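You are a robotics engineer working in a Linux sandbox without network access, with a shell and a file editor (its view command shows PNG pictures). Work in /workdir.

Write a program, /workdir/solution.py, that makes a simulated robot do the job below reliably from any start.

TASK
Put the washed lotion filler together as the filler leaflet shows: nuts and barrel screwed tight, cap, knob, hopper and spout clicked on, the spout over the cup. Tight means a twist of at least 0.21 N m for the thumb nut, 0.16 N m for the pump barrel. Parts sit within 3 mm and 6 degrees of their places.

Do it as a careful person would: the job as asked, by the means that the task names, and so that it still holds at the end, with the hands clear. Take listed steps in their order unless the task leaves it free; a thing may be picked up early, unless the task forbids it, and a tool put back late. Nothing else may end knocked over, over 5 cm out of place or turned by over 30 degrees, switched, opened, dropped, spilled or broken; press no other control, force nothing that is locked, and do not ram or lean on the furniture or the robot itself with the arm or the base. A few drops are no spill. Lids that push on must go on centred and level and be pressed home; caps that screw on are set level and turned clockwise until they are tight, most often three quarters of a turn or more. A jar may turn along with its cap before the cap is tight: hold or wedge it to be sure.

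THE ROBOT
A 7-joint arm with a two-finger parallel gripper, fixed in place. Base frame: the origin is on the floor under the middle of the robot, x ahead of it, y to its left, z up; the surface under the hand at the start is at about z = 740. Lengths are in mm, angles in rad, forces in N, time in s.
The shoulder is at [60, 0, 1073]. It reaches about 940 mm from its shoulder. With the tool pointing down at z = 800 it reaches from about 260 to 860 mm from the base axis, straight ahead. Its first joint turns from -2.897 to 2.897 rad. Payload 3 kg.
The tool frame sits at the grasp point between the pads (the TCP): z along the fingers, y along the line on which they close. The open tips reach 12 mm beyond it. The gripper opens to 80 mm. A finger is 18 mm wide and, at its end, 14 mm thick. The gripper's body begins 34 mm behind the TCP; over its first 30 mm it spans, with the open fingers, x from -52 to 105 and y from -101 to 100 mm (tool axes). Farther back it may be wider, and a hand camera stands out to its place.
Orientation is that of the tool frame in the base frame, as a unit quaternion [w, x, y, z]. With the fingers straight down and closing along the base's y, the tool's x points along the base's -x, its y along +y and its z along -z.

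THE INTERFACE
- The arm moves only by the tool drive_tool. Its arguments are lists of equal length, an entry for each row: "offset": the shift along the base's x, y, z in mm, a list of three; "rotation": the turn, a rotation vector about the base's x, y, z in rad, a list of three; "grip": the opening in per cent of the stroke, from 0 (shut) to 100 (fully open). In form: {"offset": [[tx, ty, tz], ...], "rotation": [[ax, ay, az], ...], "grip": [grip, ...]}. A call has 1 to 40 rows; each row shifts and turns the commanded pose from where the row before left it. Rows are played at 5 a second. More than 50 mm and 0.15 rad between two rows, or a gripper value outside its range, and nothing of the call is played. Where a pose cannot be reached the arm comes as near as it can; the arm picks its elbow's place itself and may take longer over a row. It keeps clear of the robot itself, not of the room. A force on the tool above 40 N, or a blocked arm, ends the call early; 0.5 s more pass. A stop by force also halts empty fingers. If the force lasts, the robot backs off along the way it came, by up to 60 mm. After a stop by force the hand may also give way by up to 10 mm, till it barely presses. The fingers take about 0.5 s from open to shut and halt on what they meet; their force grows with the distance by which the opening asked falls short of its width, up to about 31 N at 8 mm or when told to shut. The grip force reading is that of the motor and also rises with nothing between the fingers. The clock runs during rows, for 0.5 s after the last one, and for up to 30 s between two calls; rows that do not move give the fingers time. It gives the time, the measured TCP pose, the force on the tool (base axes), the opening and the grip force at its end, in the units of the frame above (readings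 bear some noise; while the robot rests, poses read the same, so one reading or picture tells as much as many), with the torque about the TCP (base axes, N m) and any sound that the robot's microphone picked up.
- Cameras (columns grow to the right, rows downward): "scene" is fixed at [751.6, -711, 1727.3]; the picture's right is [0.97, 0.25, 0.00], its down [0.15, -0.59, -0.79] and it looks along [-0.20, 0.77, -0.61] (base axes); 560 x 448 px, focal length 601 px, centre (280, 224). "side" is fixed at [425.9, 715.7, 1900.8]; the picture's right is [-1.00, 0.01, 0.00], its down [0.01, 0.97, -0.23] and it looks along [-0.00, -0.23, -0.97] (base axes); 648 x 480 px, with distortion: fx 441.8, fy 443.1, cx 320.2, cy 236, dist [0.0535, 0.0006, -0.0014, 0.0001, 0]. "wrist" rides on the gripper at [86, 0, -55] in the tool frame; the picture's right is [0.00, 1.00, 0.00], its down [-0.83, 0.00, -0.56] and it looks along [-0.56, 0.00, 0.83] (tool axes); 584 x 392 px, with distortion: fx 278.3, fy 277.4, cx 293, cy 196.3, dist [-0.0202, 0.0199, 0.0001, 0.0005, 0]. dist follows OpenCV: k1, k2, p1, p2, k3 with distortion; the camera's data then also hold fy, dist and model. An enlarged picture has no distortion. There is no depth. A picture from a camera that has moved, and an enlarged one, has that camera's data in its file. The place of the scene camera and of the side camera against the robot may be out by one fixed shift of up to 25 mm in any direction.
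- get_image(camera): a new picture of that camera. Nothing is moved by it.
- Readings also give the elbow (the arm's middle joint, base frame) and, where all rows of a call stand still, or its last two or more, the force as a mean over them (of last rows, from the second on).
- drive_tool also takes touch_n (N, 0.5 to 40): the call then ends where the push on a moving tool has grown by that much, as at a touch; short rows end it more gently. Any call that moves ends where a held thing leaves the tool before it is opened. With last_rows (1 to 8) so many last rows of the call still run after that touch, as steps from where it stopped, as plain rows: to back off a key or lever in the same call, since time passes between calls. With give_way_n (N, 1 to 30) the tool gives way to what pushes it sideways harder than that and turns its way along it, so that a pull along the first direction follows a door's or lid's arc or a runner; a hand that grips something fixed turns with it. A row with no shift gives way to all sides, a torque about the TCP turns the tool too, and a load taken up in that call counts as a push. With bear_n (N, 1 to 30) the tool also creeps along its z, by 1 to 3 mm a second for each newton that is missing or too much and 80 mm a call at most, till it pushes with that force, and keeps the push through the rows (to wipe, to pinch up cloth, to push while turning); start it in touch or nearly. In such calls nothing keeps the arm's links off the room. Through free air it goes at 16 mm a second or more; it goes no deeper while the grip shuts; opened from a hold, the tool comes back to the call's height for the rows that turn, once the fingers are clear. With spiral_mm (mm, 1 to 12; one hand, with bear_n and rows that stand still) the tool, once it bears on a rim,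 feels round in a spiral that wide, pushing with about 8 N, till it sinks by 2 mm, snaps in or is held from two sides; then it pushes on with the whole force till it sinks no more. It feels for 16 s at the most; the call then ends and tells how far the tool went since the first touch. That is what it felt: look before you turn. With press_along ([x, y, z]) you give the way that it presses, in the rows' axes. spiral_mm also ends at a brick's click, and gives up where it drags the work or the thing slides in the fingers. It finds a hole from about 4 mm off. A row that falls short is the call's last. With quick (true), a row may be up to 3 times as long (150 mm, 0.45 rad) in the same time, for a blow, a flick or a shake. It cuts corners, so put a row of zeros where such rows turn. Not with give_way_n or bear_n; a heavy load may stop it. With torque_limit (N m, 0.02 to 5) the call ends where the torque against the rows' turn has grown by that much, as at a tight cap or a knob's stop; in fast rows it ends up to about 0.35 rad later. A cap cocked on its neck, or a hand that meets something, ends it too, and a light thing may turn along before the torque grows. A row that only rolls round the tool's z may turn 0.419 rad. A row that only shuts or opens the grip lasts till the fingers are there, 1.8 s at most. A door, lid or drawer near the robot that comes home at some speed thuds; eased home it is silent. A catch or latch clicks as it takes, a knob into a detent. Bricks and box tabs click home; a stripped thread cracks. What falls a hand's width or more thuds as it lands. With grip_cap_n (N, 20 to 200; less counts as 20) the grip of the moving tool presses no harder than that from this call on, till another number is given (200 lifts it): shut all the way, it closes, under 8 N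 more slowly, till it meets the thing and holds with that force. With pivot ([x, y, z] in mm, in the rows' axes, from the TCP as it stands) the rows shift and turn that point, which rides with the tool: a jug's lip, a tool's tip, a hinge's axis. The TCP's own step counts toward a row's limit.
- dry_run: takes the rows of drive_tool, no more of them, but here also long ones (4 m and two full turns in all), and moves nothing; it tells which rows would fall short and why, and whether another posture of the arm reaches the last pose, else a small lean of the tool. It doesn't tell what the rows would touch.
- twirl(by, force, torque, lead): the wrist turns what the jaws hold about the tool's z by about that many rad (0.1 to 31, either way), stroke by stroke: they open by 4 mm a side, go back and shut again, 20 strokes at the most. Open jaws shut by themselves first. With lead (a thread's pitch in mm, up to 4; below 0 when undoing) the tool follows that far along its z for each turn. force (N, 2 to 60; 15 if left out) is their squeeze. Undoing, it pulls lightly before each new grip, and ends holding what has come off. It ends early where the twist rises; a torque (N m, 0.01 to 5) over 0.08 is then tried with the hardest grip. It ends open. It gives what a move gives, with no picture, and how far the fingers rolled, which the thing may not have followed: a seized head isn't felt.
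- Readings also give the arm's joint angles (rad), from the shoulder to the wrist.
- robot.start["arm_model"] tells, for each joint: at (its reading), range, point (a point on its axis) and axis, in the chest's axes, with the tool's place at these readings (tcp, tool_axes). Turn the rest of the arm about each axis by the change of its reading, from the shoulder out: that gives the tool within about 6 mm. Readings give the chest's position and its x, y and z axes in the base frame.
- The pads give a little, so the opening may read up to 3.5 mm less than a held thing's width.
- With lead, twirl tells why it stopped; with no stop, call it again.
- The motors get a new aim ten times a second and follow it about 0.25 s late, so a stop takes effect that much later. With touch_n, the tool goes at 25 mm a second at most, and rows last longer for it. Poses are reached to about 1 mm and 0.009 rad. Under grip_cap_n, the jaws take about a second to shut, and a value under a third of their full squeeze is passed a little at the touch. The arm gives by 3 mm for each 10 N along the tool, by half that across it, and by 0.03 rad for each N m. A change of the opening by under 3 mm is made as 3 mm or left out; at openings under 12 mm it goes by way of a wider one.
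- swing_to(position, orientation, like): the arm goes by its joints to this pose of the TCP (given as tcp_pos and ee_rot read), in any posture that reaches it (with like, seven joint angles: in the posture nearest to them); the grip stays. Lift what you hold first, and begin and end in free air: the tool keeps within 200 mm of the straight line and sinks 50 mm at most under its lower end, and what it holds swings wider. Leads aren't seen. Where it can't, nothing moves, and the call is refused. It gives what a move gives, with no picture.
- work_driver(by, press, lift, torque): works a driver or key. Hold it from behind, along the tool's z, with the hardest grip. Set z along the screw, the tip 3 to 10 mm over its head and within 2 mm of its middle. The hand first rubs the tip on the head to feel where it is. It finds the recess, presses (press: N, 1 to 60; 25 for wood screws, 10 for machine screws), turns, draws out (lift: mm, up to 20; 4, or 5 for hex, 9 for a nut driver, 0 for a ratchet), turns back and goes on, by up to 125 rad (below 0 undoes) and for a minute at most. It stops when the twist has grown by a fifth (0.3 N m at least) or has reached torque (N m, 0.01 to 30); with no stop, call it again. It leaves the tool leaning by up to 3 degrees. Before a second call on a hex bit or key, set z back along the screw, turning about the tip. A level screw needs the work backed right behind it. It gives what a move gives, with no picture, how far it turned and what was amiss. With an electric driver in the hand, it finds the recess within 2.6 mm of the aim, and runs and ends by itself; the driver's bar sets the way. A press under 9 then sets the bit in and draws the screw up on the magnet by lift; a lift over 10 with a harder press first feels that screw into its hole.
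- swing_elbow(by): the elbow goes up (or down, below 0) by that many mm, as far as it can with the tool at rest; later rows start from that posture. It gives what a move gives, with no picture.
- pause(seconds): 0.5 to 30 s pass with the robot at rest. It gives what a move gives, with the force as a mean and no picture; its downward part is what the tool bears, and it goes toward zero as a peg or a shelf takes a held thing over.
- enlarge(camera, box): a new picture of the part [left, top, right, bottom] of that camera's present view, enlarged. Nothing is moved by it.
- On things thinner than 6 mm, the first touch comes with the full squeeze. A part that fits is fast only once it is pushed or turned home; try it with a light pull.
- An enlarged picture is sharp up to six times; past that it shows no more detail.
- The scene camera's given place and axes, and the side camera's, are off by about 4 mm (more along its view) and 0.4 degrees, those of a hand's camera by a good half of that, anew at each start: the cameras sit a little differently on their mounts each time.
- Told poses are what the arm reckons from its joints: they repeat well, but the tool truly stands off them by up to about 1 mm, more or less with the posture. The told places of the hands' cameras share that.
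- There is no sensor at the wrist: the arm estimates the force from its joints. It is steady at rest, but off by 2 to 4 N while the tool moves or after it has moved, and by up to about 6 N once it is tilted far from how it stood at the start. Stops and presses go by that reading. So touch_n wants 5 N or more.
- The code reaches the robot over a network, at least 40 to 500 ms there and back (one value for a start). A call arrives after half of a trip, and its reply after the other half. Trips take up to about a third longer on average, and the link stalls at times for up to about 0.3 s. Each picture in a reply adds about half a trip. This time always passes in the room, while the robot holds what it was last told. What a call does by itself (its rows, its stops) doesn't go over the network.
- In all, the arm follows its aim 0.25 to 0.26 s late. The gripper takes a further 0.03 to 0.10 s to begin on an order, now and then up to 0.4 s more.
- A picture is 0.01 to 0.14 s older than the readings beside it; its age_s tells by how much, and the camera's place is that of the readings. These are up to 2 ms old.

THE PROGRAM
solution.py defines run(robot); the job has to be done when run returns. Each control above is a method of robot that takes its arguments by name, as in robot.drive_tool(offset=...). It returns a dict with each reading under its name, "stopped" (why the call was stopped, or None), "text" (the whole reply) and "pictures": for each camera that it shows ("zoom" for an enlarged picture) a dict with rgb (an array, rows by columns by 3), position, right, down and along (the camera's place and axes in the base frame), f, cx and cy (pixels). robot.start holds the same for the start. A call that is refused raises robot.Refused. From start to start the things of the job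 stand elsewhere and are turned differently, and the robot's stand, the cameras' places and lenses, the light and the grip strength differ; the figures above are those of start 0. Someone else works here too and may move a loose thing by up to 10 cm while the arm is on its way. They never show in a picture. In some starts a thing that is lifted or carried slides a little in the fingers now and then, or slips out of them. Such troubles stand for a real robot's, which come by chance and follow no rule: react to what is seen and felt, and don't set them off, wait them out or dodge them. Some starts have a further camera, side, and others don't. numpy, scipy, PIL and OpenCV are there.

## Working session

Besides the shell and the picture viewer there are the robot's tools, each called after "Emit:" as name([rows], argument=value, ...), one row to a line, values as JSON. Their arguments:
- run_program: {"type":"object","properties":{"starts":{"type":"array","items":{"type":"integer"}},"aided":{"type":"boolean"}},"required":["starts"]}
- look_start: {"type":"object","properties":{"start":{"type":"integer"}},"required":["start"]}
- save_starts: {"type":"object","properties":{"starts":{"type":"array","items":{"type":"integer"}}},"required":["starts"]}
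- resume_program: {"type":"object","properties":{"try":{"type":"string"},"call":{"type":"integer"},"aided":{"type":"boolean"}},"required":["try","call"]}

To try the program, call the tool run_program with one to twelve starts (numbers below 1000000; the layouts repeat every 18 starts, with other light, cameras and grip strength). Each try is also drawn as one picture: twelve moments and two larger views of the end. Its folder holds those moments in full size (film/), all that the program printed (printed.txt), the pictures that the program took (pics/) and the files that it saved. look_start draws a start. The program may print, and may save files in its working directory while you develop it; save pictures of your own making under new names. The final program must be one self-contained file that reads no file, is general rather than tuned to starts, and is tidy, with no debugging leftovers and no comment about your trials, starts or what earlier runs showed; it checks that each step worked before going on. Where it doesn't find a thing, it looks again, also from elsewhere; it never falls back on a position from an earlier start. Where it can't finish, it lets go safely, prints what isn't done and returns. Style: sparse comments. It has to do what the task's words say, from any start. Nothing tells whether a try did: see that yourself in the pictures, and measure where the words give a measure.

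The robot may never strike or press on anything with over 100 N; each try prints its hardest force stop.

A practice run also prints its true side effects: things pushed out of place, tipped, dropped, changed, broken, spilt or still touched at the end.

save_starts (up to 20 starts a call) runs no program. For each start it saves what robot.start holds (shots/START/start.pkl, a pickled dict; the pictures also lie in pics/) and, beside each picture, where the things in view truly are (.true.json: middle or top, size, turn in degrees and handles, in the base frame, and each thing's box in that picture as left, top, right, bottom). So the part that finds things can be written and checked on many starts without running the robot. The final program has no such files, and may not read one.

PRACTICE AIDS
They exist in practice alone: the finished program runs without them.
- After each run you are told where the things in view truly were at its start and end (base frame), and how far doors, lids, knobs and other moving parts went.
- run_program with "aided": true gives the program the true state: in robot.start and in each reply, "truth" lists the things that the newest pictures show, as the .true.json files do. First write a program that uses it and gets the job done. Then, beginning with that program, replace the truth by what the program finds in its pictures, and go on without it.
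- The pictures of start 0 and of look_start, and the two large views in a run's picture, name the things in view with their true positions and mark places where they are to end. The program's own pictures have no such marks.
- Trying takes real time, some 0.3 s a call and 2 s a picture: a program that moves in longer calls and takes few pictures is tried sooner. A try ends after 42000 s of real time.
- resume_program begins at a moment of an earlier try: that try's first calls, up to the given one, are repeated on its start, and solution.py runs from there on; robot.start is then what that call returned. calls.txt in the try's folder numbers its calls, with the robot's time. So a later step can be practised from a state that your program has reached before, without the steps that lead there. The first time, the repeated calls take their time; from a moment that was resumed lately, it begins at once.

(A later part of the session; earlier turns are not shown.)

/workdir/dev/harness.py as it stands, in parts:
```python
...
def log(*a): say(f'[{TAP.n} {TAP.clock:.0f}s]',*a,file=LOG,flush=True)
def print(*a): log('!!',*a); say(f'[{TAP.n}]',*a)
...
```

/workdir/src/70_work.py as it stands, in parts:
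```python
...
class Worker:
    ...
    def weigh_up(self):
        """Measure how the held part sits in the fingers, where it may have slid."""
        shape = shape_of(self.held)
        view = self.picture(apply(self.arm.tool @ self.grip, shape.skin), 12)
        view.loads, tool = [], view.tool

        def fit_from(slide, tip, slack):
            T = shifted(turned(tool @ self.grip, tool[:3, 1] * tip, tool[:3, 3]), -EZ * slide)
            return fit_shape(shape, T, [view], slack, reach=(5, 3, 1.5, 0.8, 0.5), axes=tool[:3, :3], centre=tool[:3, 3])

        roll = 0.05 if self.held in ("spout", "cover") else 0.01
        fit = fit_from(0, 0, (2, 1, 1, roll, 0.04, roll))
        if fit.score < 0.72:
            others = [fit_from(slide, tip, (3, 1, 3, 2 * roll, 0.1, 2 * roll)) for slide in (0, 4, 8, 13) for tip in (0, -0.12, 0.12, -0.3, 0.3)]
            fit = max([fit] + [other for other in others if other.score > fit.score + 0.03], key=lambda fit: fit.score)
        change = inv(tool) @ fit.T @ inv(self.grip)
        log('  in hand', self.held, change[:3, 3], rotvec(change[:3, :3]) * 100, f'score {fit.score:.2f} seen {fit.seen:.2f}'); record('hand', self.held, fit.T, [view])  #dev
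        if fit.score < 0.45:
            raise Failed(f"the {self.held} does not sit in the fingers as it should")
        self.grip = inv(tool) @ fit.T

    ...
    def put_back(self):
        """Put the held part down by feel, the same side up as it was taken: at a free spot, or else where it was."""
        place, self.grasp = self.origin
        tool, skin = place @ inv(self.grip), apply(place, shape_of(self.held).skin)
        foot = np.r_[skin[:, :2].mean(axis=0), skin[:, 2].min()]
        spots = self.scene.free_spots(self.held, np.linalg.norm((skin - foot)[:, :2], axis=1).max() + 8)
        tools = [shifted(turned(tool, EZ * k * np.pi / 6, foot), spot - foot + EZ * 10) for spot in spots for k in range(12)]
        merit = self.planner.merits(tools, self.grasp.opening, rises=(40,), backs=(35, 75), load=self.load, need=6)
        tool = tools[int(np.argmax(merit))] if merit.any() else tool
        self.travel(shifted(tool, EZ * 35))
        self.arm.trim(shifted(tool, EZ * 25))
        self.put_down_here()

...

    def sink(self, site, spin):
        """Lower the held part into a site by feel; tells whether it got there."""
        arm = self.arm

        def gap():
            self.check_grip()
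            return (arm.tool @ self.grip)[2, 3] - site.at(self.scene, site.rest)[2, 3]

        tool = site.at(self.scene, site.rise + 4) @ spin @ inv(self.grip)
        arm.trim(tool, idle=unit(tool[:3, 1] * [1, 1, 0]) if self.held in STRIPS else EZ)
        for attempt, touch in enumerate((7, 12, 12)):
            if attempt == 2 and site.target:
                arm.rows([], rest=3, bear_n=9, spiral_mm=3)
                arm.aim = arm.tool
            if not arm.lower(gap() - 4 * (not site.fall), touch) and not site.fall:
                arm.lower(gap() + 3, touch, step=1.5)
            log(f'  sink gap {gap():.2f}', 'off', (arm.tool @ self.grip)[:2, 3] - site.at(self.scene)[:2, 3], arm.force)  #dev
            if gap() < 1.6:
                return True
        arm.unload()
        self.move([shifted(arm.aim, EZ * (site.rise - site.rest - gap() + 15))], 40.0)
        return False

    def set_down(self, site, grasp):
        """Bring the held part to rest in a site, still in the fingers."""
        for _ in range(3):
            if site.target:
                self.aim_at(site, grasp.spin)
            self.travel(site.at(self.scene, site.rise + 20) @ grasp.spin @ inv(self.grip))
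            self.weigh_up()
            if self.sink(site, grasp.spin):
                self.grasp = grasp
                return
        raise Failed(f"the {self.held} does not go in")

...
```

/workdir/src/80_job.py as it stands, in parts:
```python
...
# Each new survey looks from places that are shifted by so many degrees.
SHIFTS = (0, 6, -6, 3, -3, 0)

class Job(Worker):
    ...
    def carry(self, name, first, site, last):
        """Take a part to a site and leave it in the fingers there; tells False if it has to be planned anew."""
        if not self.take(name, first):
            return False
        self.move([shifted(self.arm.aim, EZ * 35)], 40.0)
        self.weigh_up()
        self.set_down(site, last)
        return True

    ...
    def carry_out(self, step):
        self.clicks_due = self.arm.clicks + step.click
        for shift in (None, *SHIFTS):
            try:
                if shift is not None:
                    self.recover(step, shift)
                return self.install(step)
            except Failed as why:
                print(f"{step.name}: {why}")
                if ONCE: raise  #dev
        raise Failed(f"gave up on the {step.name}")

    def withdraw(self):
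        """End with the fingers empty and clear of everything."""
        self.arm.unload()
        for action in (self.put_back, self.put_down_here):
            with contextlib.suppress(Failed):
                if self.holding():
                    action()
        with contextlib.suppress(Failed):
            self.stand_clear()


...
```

```bash
cd /workdir && export OMP_NUM_THREADS=1 && awk -F'[][ ]+' '$2>=684 && $2<=1010' runs/041_start109/log.txt | grep "identify\|examine\|truth\|sight\|gripped" | cut -c1-190 | head -70; grep -n '"nut"\|def nut' -A3 src/20_parts.py | head -20
```

```text
[718 1590s]    identify 0.00:0.52 0.00:0.53 0.00:0.52 3.14:0.71 3.14:0.71 3.14:0.70 3.14:0.70
[718 1590s]   examine nut 2 [150.35 532.84 739.96] 3 views: [150.69 530.07 756.76] z[  -0.   -0. -100.] yaw-180.0 score 0.71 seen 1.00
[718 1590s]    truth nut [448.0, 526.0, 801.0] [793.0, 810.0] yaw -158.0 tilt 0 
[718 1590s]    truth nut [150.0, 531.0, 748.0] [740.0, 757.0] yaw -66.0 tilt 180 
[726 1615s]    identify 0.02:0.21 0.37:0.16 0.21:0.16 0.94:0.31 1.34:0.28 1.55:0.33 1.56:0.26
[726 1615s]   examine nut 2 [256.48 468.11 799.15] 3 views: [251.36 478.76 814.07] z[ 35.22 -93.58   1.65] yaw-69.9 score 0.33 seen 1.00
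[726 1615s]    truth nut [448.0, 526.0, 801.0] [793.0, 810.0] yaw -158.0 tilt 0 
[726 1615s]    truth nut [150.0, 531.0, 748.0] [740.0, 757.0] yaw -66.0 tilt 180 
[734 1637s]    identify 0.00:0.09 0.00:0.10 0.00:0.10 1.00:0.28 0.91:0.27 0.91:0.26 0.91:0.26
[734 1637s]   examine nut 2 [232.61 536.76 751.  ] 3 views: [230.04 539.76 759.09] z[83.91  7.96 53.82] yaw-17.6 score 0.28 seen 1.00
[734 1637s]    truth nut [448.0, 526.0, 801.0] [793.0, 810.0] yaw -158.0 tilt 0 
[734 1637s]    truth nut [150.0, 531.0, 748.0] [740.0, 757.0] yaw -66.0 tilt 180 
[738 1653s]   sight nut 2 [151.91 529.4  757.18] z[  -0.   -0. -100.] yaw-180.0 moved [ 1.23 -0.66  0.42] score 0.77 seen 1.00
[740 1656s]   sight nut 2 [151.84 529.35 757.14] z[  -0.   -0. -100.] yaw-180.0 moved [-0.08 -0.05 -0.05] score 0.74 seen 1.00
[745 1665s]   gripped nut 2 28.5 25.9 off [ 0.3  -0.18 -0.41] [-0.68  0.1  -0.11]
[762 1694s]    identify 1.57:0.24 1.57:0.24 0.00:0.18 0.85:0.21 0.85:0.22 0.85:0.20 0.85:0.28
[762 1694s]   examine nut 2 [ 26.39 654.81 759.52] 3 views: [ 44.86 642.91 757.25] z[-8.43 74.75 65.89] yaw58.7 score 0.28 seen 1.00
[762 1694s]    truth nut [448.0, 526.0, 801.0] [793.0, 810.0] yaw -158.0 tilt 0 
[762 1694s]    truth nut [47.0, 653.0, 753.0] [745.0, 762.0] yaw -14.0 tilt 180 
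[798 1764s]    identify 0.00:0.53 0.00:0.53 0.00:0.53 3.14:0.70 3.14:0.70 3.14:0.69 3.14:0.70
[798 1764s]   examine nut 2 [ 46.86 653.89 744.97] 3 views: [ 47.22 652.2  761.34] z[  -0.    0. -100.] yaw-67.0 score 0.70 seen 1.00
[798 1764s]    truth nut [448.0, 526.0, 801.0] [793.0, 810.0] yaw -158.0 tilt 0 
[798 1764s]    truth nut [47.0, 653.0, 753.0] [745.0, 762.0] yaw -14.0 tilt 180 
[806 1789s]    identify 0.03:0.20 0.59:0.25 0.57:0.25 1.57:0.32 0.93:0.28 0.89:0.28 0.89:0.28
[806 1789s]   examine nut 2 [256.48 468.11 799.15] 3 views: [251.98 478.73 813.  ] z[ 35.13 -93.63  -0.01] yaw39.1 score 0.32 seen 1.00
[806 1789s]    truth nut [448.0, 526.0, 801.0] [793.0, 810.0] yaw -158.0 tilt 0 
[806 1789s]    truth nut [47.0, 653.0, 753.0] [745.0, 762.0] yaw -14.0 tilt 180 
[814 1811s]    identify 0.00:0.07 0.00:0.09 0.00:0.09 1.07:0.27 1.07:0.27 0.89:0.26 0.85:0.22
[814 1811s]   examine nut 2 [232.61 536.76 751.  ] 3 views: [229.24 544.88 760.44] z[87.59 -1.57 48.23] yaw-1.3 score 0.27 seen 1.00
[814 1811s]    truth nut [448.0, 526.0, 801.0] [793.0, 810.0] yaw -158.0 tilt 0 
[814 1811s]    truth nut [47.0, 653.0, 753.0] [745.0, 762.0] yaw -14.0 tilt 180 
[819 1829s]   sight nut 2 [ 45.61 650.21 762.14] z[  -0.    0. -100.] yaw-67.0 moved [-1.62 -1.98  0.81] score 0.76 seen 1.00
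[821 1832s]   sight nut 2 [ 46.06 650.91 761.57] z[  -0.    0. -100.] yaw-67.0 moved [ 0.46  0.7  -0.57] score 0.72 seen 1.00
[824 1838s]   gripped nut 2 28.8 25.7 off [-0.56 -0.22  0.04] [-0.16  0.56  0.44]
[841 1869s]    identify 1.57:0.11 1.57:0.20 0.00:0.12 0.85:0.21 0.85:0.21 0.85:0.20 0.85:0.20
[841 1869s]   examine nut 2 [ 26.53 654.96 759.52] 3 views: [ 51.98 651.3  749.69] z[-60.92  44.13  65.89] yaw157.6 score 0.21 seen 1.00
[841 1869s]    truth nut [448.0, 526.0, 801.0] [793.0, 810.0] yaw -158.0 tilt 0 
[841 1869s]    truth nut [50.0, 652.0, 753.0] [745.0, 762.0] yaw 95.0 tilt 180 
[877 1940s]    identify 0.00:0.52 0.00:0.52 0.00:0.52 3.14:0.68 3.14:0.68 3.14:0.67 3.14:0.67
[877 1940s]   examine nut 2 [ 49.29 653.41 744.97] 3 views: [ 50.58 651.77 761.3 ] z[   0.   -0. -100.] yaw180.0 score 0.68 seen 1.00
[877 1940s]    truth nut [448.0, 526.0, 801.0] [793.0, 810.0] yaw -158.0 tilt 0 
[877 1940s]    truth nut [50.0, 652.0, 753.0] [745.0, 762.0] yaw 95.0 tilt 180 
[885 1964s]    identify 0.01:0.23 0.59:0.23 0.63:0.24 1.56:0.34 0.92:0.29 1.51:0.28 0.93:0.28
[885 1964s]   examine nut 2 [256.48 468.11 799.15] 3 views: [251.31 478.94 812.44] z[ 36.63 -93.04   1.22] yaw-81.9 score 0.34 seen 0.99
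[885 1964s]    truth nut [448.0, 526.0, 801.0] [793.0, 810.0] yaw -158.0 tilt 0 
[885 1964s]    truth nut [50.0, 652.0, 753.0] [745.0, 762.0] yaw 95.0 tilt 180 
[893 1987s]    identify 0.00:0.09 0.83:0.17 0.00:0.10 0.89:0.26 1.05:0.26 0.85:0.22 1.05:0.26
[893 1987s]   examine nut 2 [232.61 536.76 751.  ] 3 views: [240.18 547.05 762.48] z[-74.25 -23.18  62.85] yaw156.1 score 0.26 seen 1.00
[893 1987s]    truth nut [448.0, 526.0, 801.0] [793.0, 810.0] yaw -158.0 tilt 0 
[893 1987s]    truth nut [50.0, 652.0, 753.0] [745.0, 762.0] yaw 95.0 tilt 180 
[899 2009s]   sight nut 2 [ 51.75 650.8  762.32] z[   0.   -0. -100.] yaw180.0 moved [ 1.17 -0.98  1.01] score 0.76 seen 1.00
[901 2012s]   sight nut 2 [ 51.54 651.22 761.92] z[   0.   -0. -100.] yaw180.0 moved [-0.22  0.42 -0.39] score 0.74 seen 1.00
[905 2019s]   gripped nut 2 29.2 26.0 off [-0.33  0.16 -0.49] [0.62 0.51 1.3 ]
[921 2046s]    identify 1.59:0.73 1.57:0.70 0.49:0.38 1.57:0.70 1.57:0.70 1.57:0.70 1.57:0.70
[921 2046s]   examine nut 2 [ 26.87 655.73 759.52] 3 views: [ 22.38 662.21 759.97] z[99.84  5.22 -2.37] yaw101.4 score 0.73 seen 1.00
[921 2046s]    truth nut [448.0, 526.0, 801.0] [793.0, 810.0] yaw -158.0 tilt 0 
[921 2046s]    truth nut [31.0, 662.0, 760.0] [744.0, 776.0] yaw 91.0 tilt 90 
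[926 2067s]   sight nut 2 [ 22.35 661.71 758.73] z[99.99  1.48 -0.  ] yaw90.9 moved [-0.03 -0.5  -1.24] score 0.80 seen 1.00
[928 2070s]   sight nut 2 [ 22.32 661.65 758.1 ] z[99.99  1.67 -0.  ] yaw91.0 moved [-0.03 -0.07 -0.62] score 0.78 seen 1.00
[933 2079s]   gripped nut 2 29.2 25.8 off [ 0.41 -0.31  0.35] [-1.6  -0.34 -1.32]
[984 2166s]    truth nut [448.0, 526.0, 801.0] [793.0, 810.0] yaw -158.0 tilt 0 
[984 2166s]    truth nut [257.0, 467.0, 809.0] [800.0, 817.0] yaw 168.0 tilt 0 
85:    "nut": lathe("black", (10, 0, 0), (10, 5, 0), (14.7, 5.3, 0.3), (14.7, 16, 0.3), (14.25, 17, 0.8), (4.4, 17, 1.5)),
86-    "barrel": barrel_shape(),
87-    "piston": lathe("grey", (14, 0, 0.3), (14, 18.7, 1), (5, 18.7, 0.3), (5, 133.8, 0.5), (3.8, 135, 1)),
88-    "cap": lathe("black", (20.1, 0, 0.7), (22.5, 0, 1), (22.5, 17, 0.6), (21.6, 18, 0.6), (5.75, 18, 1.5)),
```

```bash
cd /workdir && cat src/35_find.py | sed -n 1,111p; sed -n 60,132p src/20_parts.py; sed -n 1,30p src/00_head.py
```

```text
# ---------------------------------------------------------------- finding parts anywhere in a picture

# Ranges of log(red / green), log(blue / green) and brightness.
TINTS = {"grey": ((-0.13, 0.06), (-0.08, 0.15), (0.0, 1.0)), "white": ((-0.1, 0.06), (-0.07, 0.09), (0.7, 1.0)),
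         "black": ((-0.13, 0.06), (-0.04, 0.16), (0.0, 0.55)), "cream": ((-0.05, 0.09), (-0.25, -0.04), (0.45, 1.0)),
         "gold": ((0.0, 0.3), (-2.0, -0.2), (0.3, 1.0)), "red": ((0.28, 2.0), (-0.22, 0.15), (0.3, 1.0)),
         "green": ((-2.0, -0.2), (-2.0, -0.07), (0.2, 1.0)), "blue": ((-2.0, -0.18), (0.15, 2.0), (0.4, 1.0)),
         "brass": ((0.0, 0.6), (-4.0, -0.48), (0.25, 1.0))}


class Features:
    """A picture from above as edge pixels, a field of edge directions (complex, angles doubled), and colours."""

    def __init__(self, view):
        self.view = view
        shade = view.light ** (1 / 2.4)
        self.colour = np.dstack([np.log(shade[..., [0, 2]] / shade[..., 1:2]), shade.max(axis=2)])
        gx, gy = (cv2.Sobel(np.log(shade + 0.15), cv2.CV_32F, *order) / 8 for order in ((1, 0), (0, 1)))
        field = -((gx - 1j * gy) ** 2).sum(axis=2) * np.exp(2j * bearing(view.camera[:3, 0]))
        field, size = np.dstack([field.real, field.imag]).astype(np.float32), np.abs(field)[..., None].astype(np.float32)
        self.field = cv2.GaussianBlur(field / (size + 0.02 ** 2), (0, 0), 1.0)
        self.field[[0, -1]] = self.field[:, [0, -1]] = 0
        ys, xs = np.nonzero(cv2.Canny(np.int16(gx * 2000), np.int16(gy * 2000), 36, 60))
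        gentle = cv2.GaussianBlur(field / np.sqrt(size + 1e-9), (0, 0), 2.5)[ys, xs] @ [1, 1j]
        strongest = np.argsort(-np.abs(gentle))[:12000:2]
        self.pixels, self.yaws = np.c_[xs, ys][strongest], np.angle(gentle[strongest]) / 2

    def at(self, image, points, rows):
        """Samples of the image at points laid out at each row's place and yaw."""
        x, y, z = points.T
        o = np.zeros(len(points))
        terms = np.array([[o + 1, o, o], [o, o + 1, o], [o, o, o + 1], [x, y, o], [-y, x, o], [o, o, z]])
        camera = self.view.camera
        terms = np.einsum("kim,ij->kjm", terms, camera[:3, :3]).reshape(6, -1).astype(np.float32)
        factors = np.c_[rows[:, :3] - camera[:3, 3], np.cos(rows[:, 3]), np.sin(rows[:, 3]), np.ones(len(rows))]
        u, v, w = np.split(factors.astype(np.float32) @ terms, 3, axis=1)
        w = np.float32(self.view.f) / np.maximum(w, 1)
        cx, cy = np.float32(self.view.centre)
        return cv2.remap(image, u * w + cx, v * w + cy, cv2.INTER_LINEAR, borderMode=cv2.BORDER_REPLICATE)


class Pattern:
    """What a part looks like from above when it rests in a certain way."""

    def __init__(self, kind, R):
        shape = SHAPES[kind]
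        rest = pose(-R @ shape.middle, R)
        self.rest = rest = shape.rested(rest, 0.0) if R[2, 2] < 0.9 else np.eye(4)
        self.symmetry = SYMMETRY[kind] if abs(R[2, 2]) > 0.9 else 1
        skin = apply(rest, shape.skin)
        eye = apply(inv(rest), skin.mean(axis=0) + EZ * 500)
        rows = shape.contour(eye)
        rows = rows[~shape.hides(rows[:, :3], eye)]
        rows[:, 6] = np.where(rows[:, 6] < 0, 0.8, rows[:, 6])
        points, along = apply(rest, rows[:, :3]), rows[:, 3:6] @ rest[:3, :3].T
        total = np.cumsum(rows[:, 6] * (np.abs(along[:, 2]) < 0.7))
        chosen = np.searchsorted(total, (np.arange(80) + 0.5) / 80 * total[-1])
        self.points, self.yaws = points[chosen], np.arctan2(along[chosen, 1], along[chosen, 0])
        strong = np.flatnonzero(rows[chosen, 6] >= 0.9 * rows[chosen, 6].max())
        self.anchors = strong[np.linspace(0, len(strong) - 1, 2 if self.symmetry > 2 else 7).astype(int)]
        ground = np.random.default_rng(0).uniform(skin.min(axis=0), skin.max(axis=0), (1500, 3)) * [1, 1, 0] - EZ
        shares = shape.crossings(apply(inv(rest), ground), eye, -1.3)
        spots = ground + shares.max(axis=0)[:, None] * (apply(rest, eye) - ground)
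        walls = np.linalg.norm(apply(inv(rest), spots)[:, :2], axis=1) > shape.bore
        tints = np.where(shares.any(axis=0) & walls, np.array(shape.tints)[shares.argmax(axis=0)], "")
        groups = [np.resize(np.flatnonzero(tints == tint), 6) for tint in sorted(set(tints) - {""})]
        self.spots = spots[np.concatenate(groups)]
        self.ranges = np.array([TINTS[tint] for tint in tints[np.concatenate(groups)]])

    def tinted(self, features, rows):
        """How well the colours agree with the part laid at each row's place and yaw, from 0 to 1."""
        colour = features.at(features.colour, self.spots, rows)
        beyond = np.maximum(self.ranges[..., 0] - colour, colour - self.ranges[..., 1]) / [0.1, 0.1, 0.2]
        return np.clip(1 - beyond.max(axis=2), 0, 1).reshape(len(rows), -1, 6).mean(axis=2).prod(axis=1)

    def edged(self, features, rows, every=1):
        """How well the edges agree, likewise."""
        field = features.at(features.field, self.points[::every], rows).view(np.complex64)[..., 0]
        return np.real((field * np.exp(-2j * self.yaws[::every]).astype(np.complex64)).mean(axis=1) * np.exp(-2j * rows[:, 3]))

    def proposals(self, features, floor):
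        """Rows of place, yaw, colour score and score: each edge pixel proposes the part with an edge there."""
        found = []
        for (x, y, z), yaw in zip(self.points[self.anchors], self.yaws[self.anchors]):
            on, yaws = features.view.on_plane(features.pixels, floor + z), features.yaws - yaw
            back = (x + 1j * y) * np.exp(1j * yaws)
            rows = np.vstack([np.c_[on - np.c_[side * back.real, side * back.imag, z + 0 * yaws], yaws + turn]
                              for side, turn in ((1, 0), (-1, np.pi))])
            found.append(rows[np.argsort(-self.edged(features, rows, 7))[:200]])
        rows = np.vstack(found)
        tinted = 0.3 + 0.7 * self.tinted(features, rows)
        return np.c_[rows, tinted, tinted * self.edged(features, rows)]

    def peaks(self, pictures, floor):
        """Poses with their colour scores and scores, from the likeliest on."""
        rows = np.vstack([self.proposals(features, floor) for features in pictures])
        rows = rows[np.argsort(-rows[:, 5])]
        while len(rows) and rows[0, 5] > 0.25:
            yield pose(rows[0, :3], rot(EZ * rows[0, 3])) @ self.rest, rows[0, 4], rows[0, 5]
            alike = np.abs(wrap((rows[:, 3] - rows[0, 3]) * self.symmetry)) < 0.4 * self.symmetry
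            rows = rows[~alike | (np.linalg.norm(rows[:, :2] - rows[0, :2], axis=1) > 12)]


@functools.lru_cache(None)
def patterns(kind, usual):
    """The ways in which a part is usually found, or else those in which it may have fallen."""
    tips = [0, 1, -1] if kind == "spout" else [0, 1] if kind in ("barrel", "hopper") else [0]
    if not usual:
        tips = [] if kind in ("base", "tray", "spout") else [2] if len(tips) > 1 or kind == "gasket" else [1, 2]
    axis = EX if kind in STRIPS else EY
    return [Pattern(kind, rot(axis * tip * np.pi / 2)) for tip in tips]
        T = pose(R=np.diag([side, side, 1.0]))
        s.box([142, -160, 8.5], [145, 160, 9], T).box([-145, 157, 8.5], [145, 160, 9], T)
        for x, y in ((144.6, 159.5), (141.7, 156.6)):
            s.line((side * x, -148, 9.3), (side * x, 148, 9.3)).line((-133, side * y, 9.3), (133, side * y, 9.3))
    return s


def rack_shape():
    """The pegs and the piston's socket on one of the trays."""
    s = Shape()
    for at, r, top in (((92, 114), 7.5, 19), ((-92, 110), 11, 18), ((0, 10), 17, 13)):
        s.lathe([(r, 5, 0), (r, top, 1)], at)
    return s


def lathe(tint, *profile):
    return Shape(tint).lathe(profile)


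SHAPES = {
    "base": base_shape(),
    "block": strip_shape("white", 28, [(STUD_X, 4.7), (PORT_X, 12), (0, 6.9)]),
    "valve": lathe("blue", (10.3, 0, 0), (11.3, 2, 0.6), (11.3, 7, 1), (6, 9, 1), (6, 28, 0.6), (5.1, 29, 0.6)),
    "gasket": strip_shape("red", 4.1, [(STUD_X, 4.6), (PORT_X, 7.9), (0, 7.9)]),
    "cover": cover_shape(),
    "nut": lathe("black", (10, 0, 0), (10, 5, 0), (14.7, 5.3, 0.3), (14.7, 16, 0.3), (14.25, 17, 0.8), (4.4, 17, 1.5)),
    "barrel": barrel_shape(),
    "piston": lathe("grey", (14, 0, 0.3), (14, 18.7, 1), (5, 18.7, 0.3), (5, 133.8, 0.5), (3.8, 135, 1)),
    "cap": lathe("black", (20.1, 0, 0.7), (22.5, 0, 1), (22.5, 17, 0.6), (21.6, 18, 0.6), (5.75, 18, 1.5)),
    "collar": lathe("gold", (12, 0, 1), (12, 16.1, 1), (6.35, 16.1, 1)),
    "knob": lathe("red", (10, 0, 0.2), (10, 11.4, 0), (16, 11.4, 1), (16, 23.4, 1), (13.25, 27, 1)),
    "cup": lathe("grey", (25.5, 0, 1), (25.9, 22, 1), (23.8, 22, 1)),
    "spout": spout_shape(),
    "hopper": lathe("green", (16, 0, 1), (16, 16, 0)).paint("grey").lathe([(16, 16, 1), (29, 42, 0), (29, 110, 0.4), (27.8, 110, 1.6)]),
    "lid": lathe("green", (27, 0, 0), (27, 7, 0), (29.5, 7, 0.5), (29.5, 10.3, 1), (9, 14, 0.6), (9, 29, 0.6), (8, 30, 0.6)),
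    "tray": tray_shape(),
    "rack": rack_shape(),
    "rails": Shape().box([-88, -82, 5], [-76, 82, 13]).box([76, -82, 5], [88, 82, 13]),
}
# The parts that go over both studs, with the heights of their undersides and tops in the stack.
STRIPS = {"block": (PLATE, 39), "gasket": (39, 43.1), "cover": (43.1, 53.5)}
FIXTURES = ("tray 1", "tray 2", "rack", "rails")
# How many turns about its axis leave a part looking the same; the round ones are tried in 24.
SYMMETRY = {**dict.fromkeys(SHAPES, 24), "base": 1, "cover": 1, "spout": 1, "block": 2, "gasket": 2, "tray": 2}

# The hand in tool axes: low corner, high corner, pitch about the box's middle.
HAND = [((-21, -102, -52), (21, 102, -35), 0), ((-25, -103, -70), (25, 103, -52), 0),
        ((-29, -103, -88), (29, 103, -70), 0), ((-32, -103, -127), (32, 103, -88), 0),
        ((-44, -44, -165), (44, 44, -102), 0), ((-32, -105, -150), (32, 105, -100), 0),
        ((-53, -17, -89), (-25, 17, -46), 0), ((81, -13, -79), (107, 13, -53), -0.6),
        ((27, -6, -87), (93, 6, -75), -0.44)]
FINGER = [((-9, 0, -7), (9, 14.5, 12)), ((-10.5, 7, -13), (10.5, 19, -5)),
          ((-10.5, 10, -22), (10.5, 25, -13)), ((-10.5, 1, -40), (10.5, 27, -22))]


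@functools.lru_cache(None)
def finger_shape(opening):
    s = Shape()
    for side in (1, -1):
        for low, high in FINGER:
            s.box(low, high, pose([0, side * opening / 2, 0], np.diag([side, side, 1.0])))
    return s


def pad_shape(opening):
    """The edges of the finger pads that the wrist camera sees."""
    s = Shape()
    for side in (1, -1):
        for a, b in (((8.5, 9.4, -5.8), (8.5, 9.4, 7.7)), ((8.5, 3, 8.7), (8.5, 12, 8.7)),
                     ((-8.5, 3, -6.8), (-8.5, 7, -6.8)), ((7.5, 8.05, -6.8), (-7.5, 8.05, -6.8))):
            s.line(*(np.array([x, side * (opening / 2 + y), z + 1.3]) for x, y, z in (a, b)), step=0.7)
    return s

"""Assemble the hand lotion filler in the order of its leaflet.

Every part is found by fitting its known shape to pictures of the wrist camera, gripped where
a model of the hand and arm has room, measured again in the fingers, and set down by feel.
"""
import contextlib
import copy
import functools
import itertools

import cv2
import numpy as np
from scipy.spatial import ConvexHull, cKDTree
from scipy.spatial.transform import Rotation

TABLE = 740.0
TRAY = TABLE + 5.0
EX, EY, EZ = np.eye(3)


class Failed(Exception):
    """A step did not work out."""


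# ---------------------------------------------------------------- geometry

def unit(v):
    v = np.asarray(v, float)
    return v / np.maximum(np.linalg.norm(v, axis=-1, keepdims=True), 1e-12)
```

```bash
cd /workdir && awk -F'[][ ]+' '$2>=293 && $2<=500' runs/041_start109/log.txt | grep "truth gasket\|examine\|plan" | cut -c1-170 | sed -n '1,3p;14,30p'
cp -r src old/src_041
python3 - <<'E'
import re
def sub(f,a,b,n=1):
    s=open(f).read(); assert s.count(a)==n,(f,a,s.count(a)); open(f,'w').write(s.replace(a,b))
sub('src/35_find.py','''tips = [] if kind in ("base", "tray", "spout") else [2] if len(tips) > 1 or kind == "gasket" else [1, 2]''','''tips = [] if kind in ("base", "tray", "spout", "gasket") else [2] if len(tips) > 1 else [1, 2]''')
sub('src/70_work.py','''        if fit.score < 0.72:
            others = [fit_from(slide, tip, (3, 1, 3, 2 * roll, 0.1, 2 * roll)) for slide in (0, 4, 8, 13) for tip in (0, -0.12, 0.12, -0.3, 0.3)]
            fit = max([fit] + [other for other in others if other.score > fit.score + 0.03], key=lambda fit: fit.score)
''','''        starts = itertools.product((0, 3, 6, 10, 15), (0, -0.12, 0.12, -0.3, 0.3) if fit.score < 0.8 else (0,))
        others = [fit_from(slide, tip, (3, 1, 3, 2 * roll, 0.1, 2 * roll)) for slide, tip in starts]
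        fit = max([fit] + [other for other in others if other.score > fit.score + 0.035], key=lambda fit: fit.score)
''')
sub('src/80_job.py','''        self.weigh_up()
        self.set_down(site, last)''','''        self.set_down(site, last)''')
sub('src/70_work.py','''        for _ in range(3):
            if site.target:
                self.aim_at''','''        for allowed in (1.6, 1.6, np.clip(site.rise - site.rest - 4, 1.6, 6)):
            self.weigh_up()
            if site.target:
                self.aim_at''')
sub('src/70_work.py','self.sink(site, grasp.spin):','self.sink(site, grasp.spin, allowed):')
sub('src/70_work.py','''    def sink(self, site, spin):
        """Lower the held part into a site by feel; tells whether it got there."""''','''    def sink(self, site, spin, allowed):
        """Lower the held part into a site by feel; tells whether it got there, but for the gap allowed."""''')
sub('src/70_work.py','''            if gap() < 1.6:
                return True''','''            if gap() < (allowed if attempt else 1.6):
                return True''')
sub('src/70_work.py','''        place, self.grasp = self.origin
''','''        with contextlib.suppress(Failed):
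            self.weigh_up()
        place, self.grasp = self.origin
''')
sub('src/00_head.py','''    """A step did not work out."""
''','''    """A step did not work out."""


# Fits and plans that have nothing to go on end in one of the other errors.
TROUBLES = (Failed, ValueError, LookupError, ArithmeticError)
''')
sub('src/80_job.py','''            except Failed as why:
                print(f"{step.name}: {why}")
''','''            except TROUBLES as why:
                print(f"{step.name}: {why}")
                if not isinstance(why, Failed): log('!! ERROR', traceback.format_exc())  #dev
''')
sub('src/80_job.py','''    except Failed as why:
        print(f"Stopped''','''    except TROUBLES as why:
        print(f"Stopped''')
sub('src/80_job.py','contextlib.suppress(Failed)','contextlib.suppress(*TROUBLES)',2)
sub('src/80_job.py','SHIFTS = (0, 6, -6, 3, -3, 0)','SHIFTS = (0, 6, -6, 3, -3, 0, 5, -5, 2)')
E
grep -n "traceback" dev/harness.py | head -2; cat dev/build.py
```

```text
[299 581s]   examine gasket [352.08 499.55 783.11] 3 views: [352.98 498.23 782.29] z[  -0.89   -0.31 -100.  ] yaw17.7 score 0.85 seen 0.75
[299 581s]    truth gasket [352.0, 498.0, 781.0] [779.0, 783.0] yaw -162.0 tilt 0 
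[301 590s] plan gasket merit 0.00 seat None
[437 832s]    truth gasket [352.0, 498.0, 781.0] [779.0, 783.0] yaw -162.0 tilt 0 
[439 842s] plan gasket merit 0.00 seat None
[471 897s]   examine gasket [351.39 498.8  781.34] 3 views: [352.11 498.15 781.26] z[   0.62   -0.65 -100.  ] yaw17.7 score 0.84 seen 0.63
[471 897s]    truth gasket [352.0, 498.0, 781.0] [779.0, 783.0] yaw -162.0 tilt 0 
[471 897s]    truth gasket [352.0, 498.0, 781.0] [779.0, 783.0] yaw -162.0 tilt 0 
[473 906s] plan cover merit 0.75 seat (array([ 0.  ,  0.  , 26.35]), 0.2, [12.000000000000004, 12.000000000000004], [0.75])
2:import pickle,base64,zlib,sys,time,json,io,traceback
"""python3 dev/build.py final | devfile [run=FOLDER step=NAME once=1 stop=NAME]"""
import sys,glob,pickle,base64,zlib,os,re
os.chdir('/workdir')
opt=dict(a.split('=',1) for a in sys.argv[2:])
src=[open(f).read() for f in sorted(glob.glob('src/*.py'))]
text='\n\n'.join(s.rstrip('\n')+'\n' for s in src)
if sys.argv[1]=='final':
    text=''.join(l for l in text.splitlines(True) if not l.rstrip().endswith('#dev'))
else:
    state=None
    if 'run' in opt:
        state=pickle.load(open(f'runs/{opt["run"]}/marks.pkl','rb'))[opt['step']]
        print('resume try',opt['run'],'call',pickle.loads(zlib.decompress(state))['call'])
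    text+='\n\nSTATE=%r\n'%(base64.b64encode(state) if state else None)
    text+=open('dev/harness.py').read()+f'\nONCE={int(opt.get("once",0))}; STOP={opt.get("stop")!r}\n'+open(f'dev/{sys.argv[1]}.py').read()
open('solution.py','w').write(text)
compile(text,'solution.py','exec'); print(len(text.splitlines()),'lines')
```

```bash
cd /workdir && python3 dev/build.py job && python3 -m pyflakes solution.py 2>&1 | head
```

```text
2186 lines
python3.13: No module named pyflakes
```

Emit:
run_program(starts=[120], aided=true)

```text
start 120: the program ran to its end; ended at 1672 s after 684 calls; force stops 0; side effects: none; picture: runs/042_start120/film.png
truly, at the start (base frame, mm): filler base middle [297.0, 454.0, 777.0], turned -44.0 degrees; valve block middle [210.0, 777.0, 759.0], turned -48.0 degrees; check valve middle [-28.0, 699.0, 759.0], turned -48.0 degrees; check valve middle [-3.0, 646.0, 759.0], turned 122.0 degrees; gasket middle [93.0, 673.0, 755.0], turned -48.0 degrees; port cover middle [152.0, 725.0, 766.0], turned -48.0 degrees; piston middle [556.0, 251.0, 812.0], turned -45.0 degrees; dose collar middle [628.0, 161.0, 753.0], turned 176.0 degrees; drip cup middle [425.0, 208.0, 756.0], turned 46.0 degrees; hopper lid middle [486.0, 275.0, 760.0], turned 50.0 degrees; thumb nut middle [31.0, 596.0, 753.0], turned 112.0 degrees; thumb nut middle [86.0, 522.0, 754.0], turned -152.0 degrees; pump barrel middle [592.0, 301.0, 764.0], turned -173.0 degrees; barrel cap middle [479.0, 173.0, 754.0], turned -45.0 degrees; plunger knob middle [559.0, 168.0, 758.0], turned 172.0 degrees; spout middle [671.0, 234.0, 778.0], turned -45.0 degrees
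truly, at the end (base frame, mm): filler base middle [298.0, 454.0, 777.0], turned -44.0 degrees; valve block middle [325.0, 483.0, 765.0], turned -44.0 degrees; check valve middle [365.0, 445.0, 777.0], turned -59.0 degrees; check valve middle [285.0, 521.0, 777.0], turned 109.0 degrees; gasket middle [326.0, 483.0, 781.0], turned -44.0 degrees; port cover middle [326.0, 483.0, 796.0], turned -44.0 degrees; piston middle [325.0, 482.0, 872.0], turned -1.0 degrees; dose collar middle [325.0, 482.0, 902.0], turned -133.0 degrees; drip cup middle [313.0, 390.0, 762.0], turned 73.0 degrees; hopper lid middle [287.0, 520.0, 911.0], turned -15.0 degrees; thumb nut middle [397.0, 413.0, 801.0], turned 121.0 degrees; thumb nut middle [253.0, 552.0, 801.0], turned 146.0 degrees; pump barrel middle [326.0, 483.0, 841.0], turned 23.0 degrees; barrel cap middle [326.0, 483.0, 885.0], turned 24.0 degrees; plunger knob middle [325.0, 482.0, 939.0], turned -141.0 degrees; spout middle [342.0, 420.0, 827.0], turned -43.0 degrees
end 684 calls 1672 s, cpu 55
```

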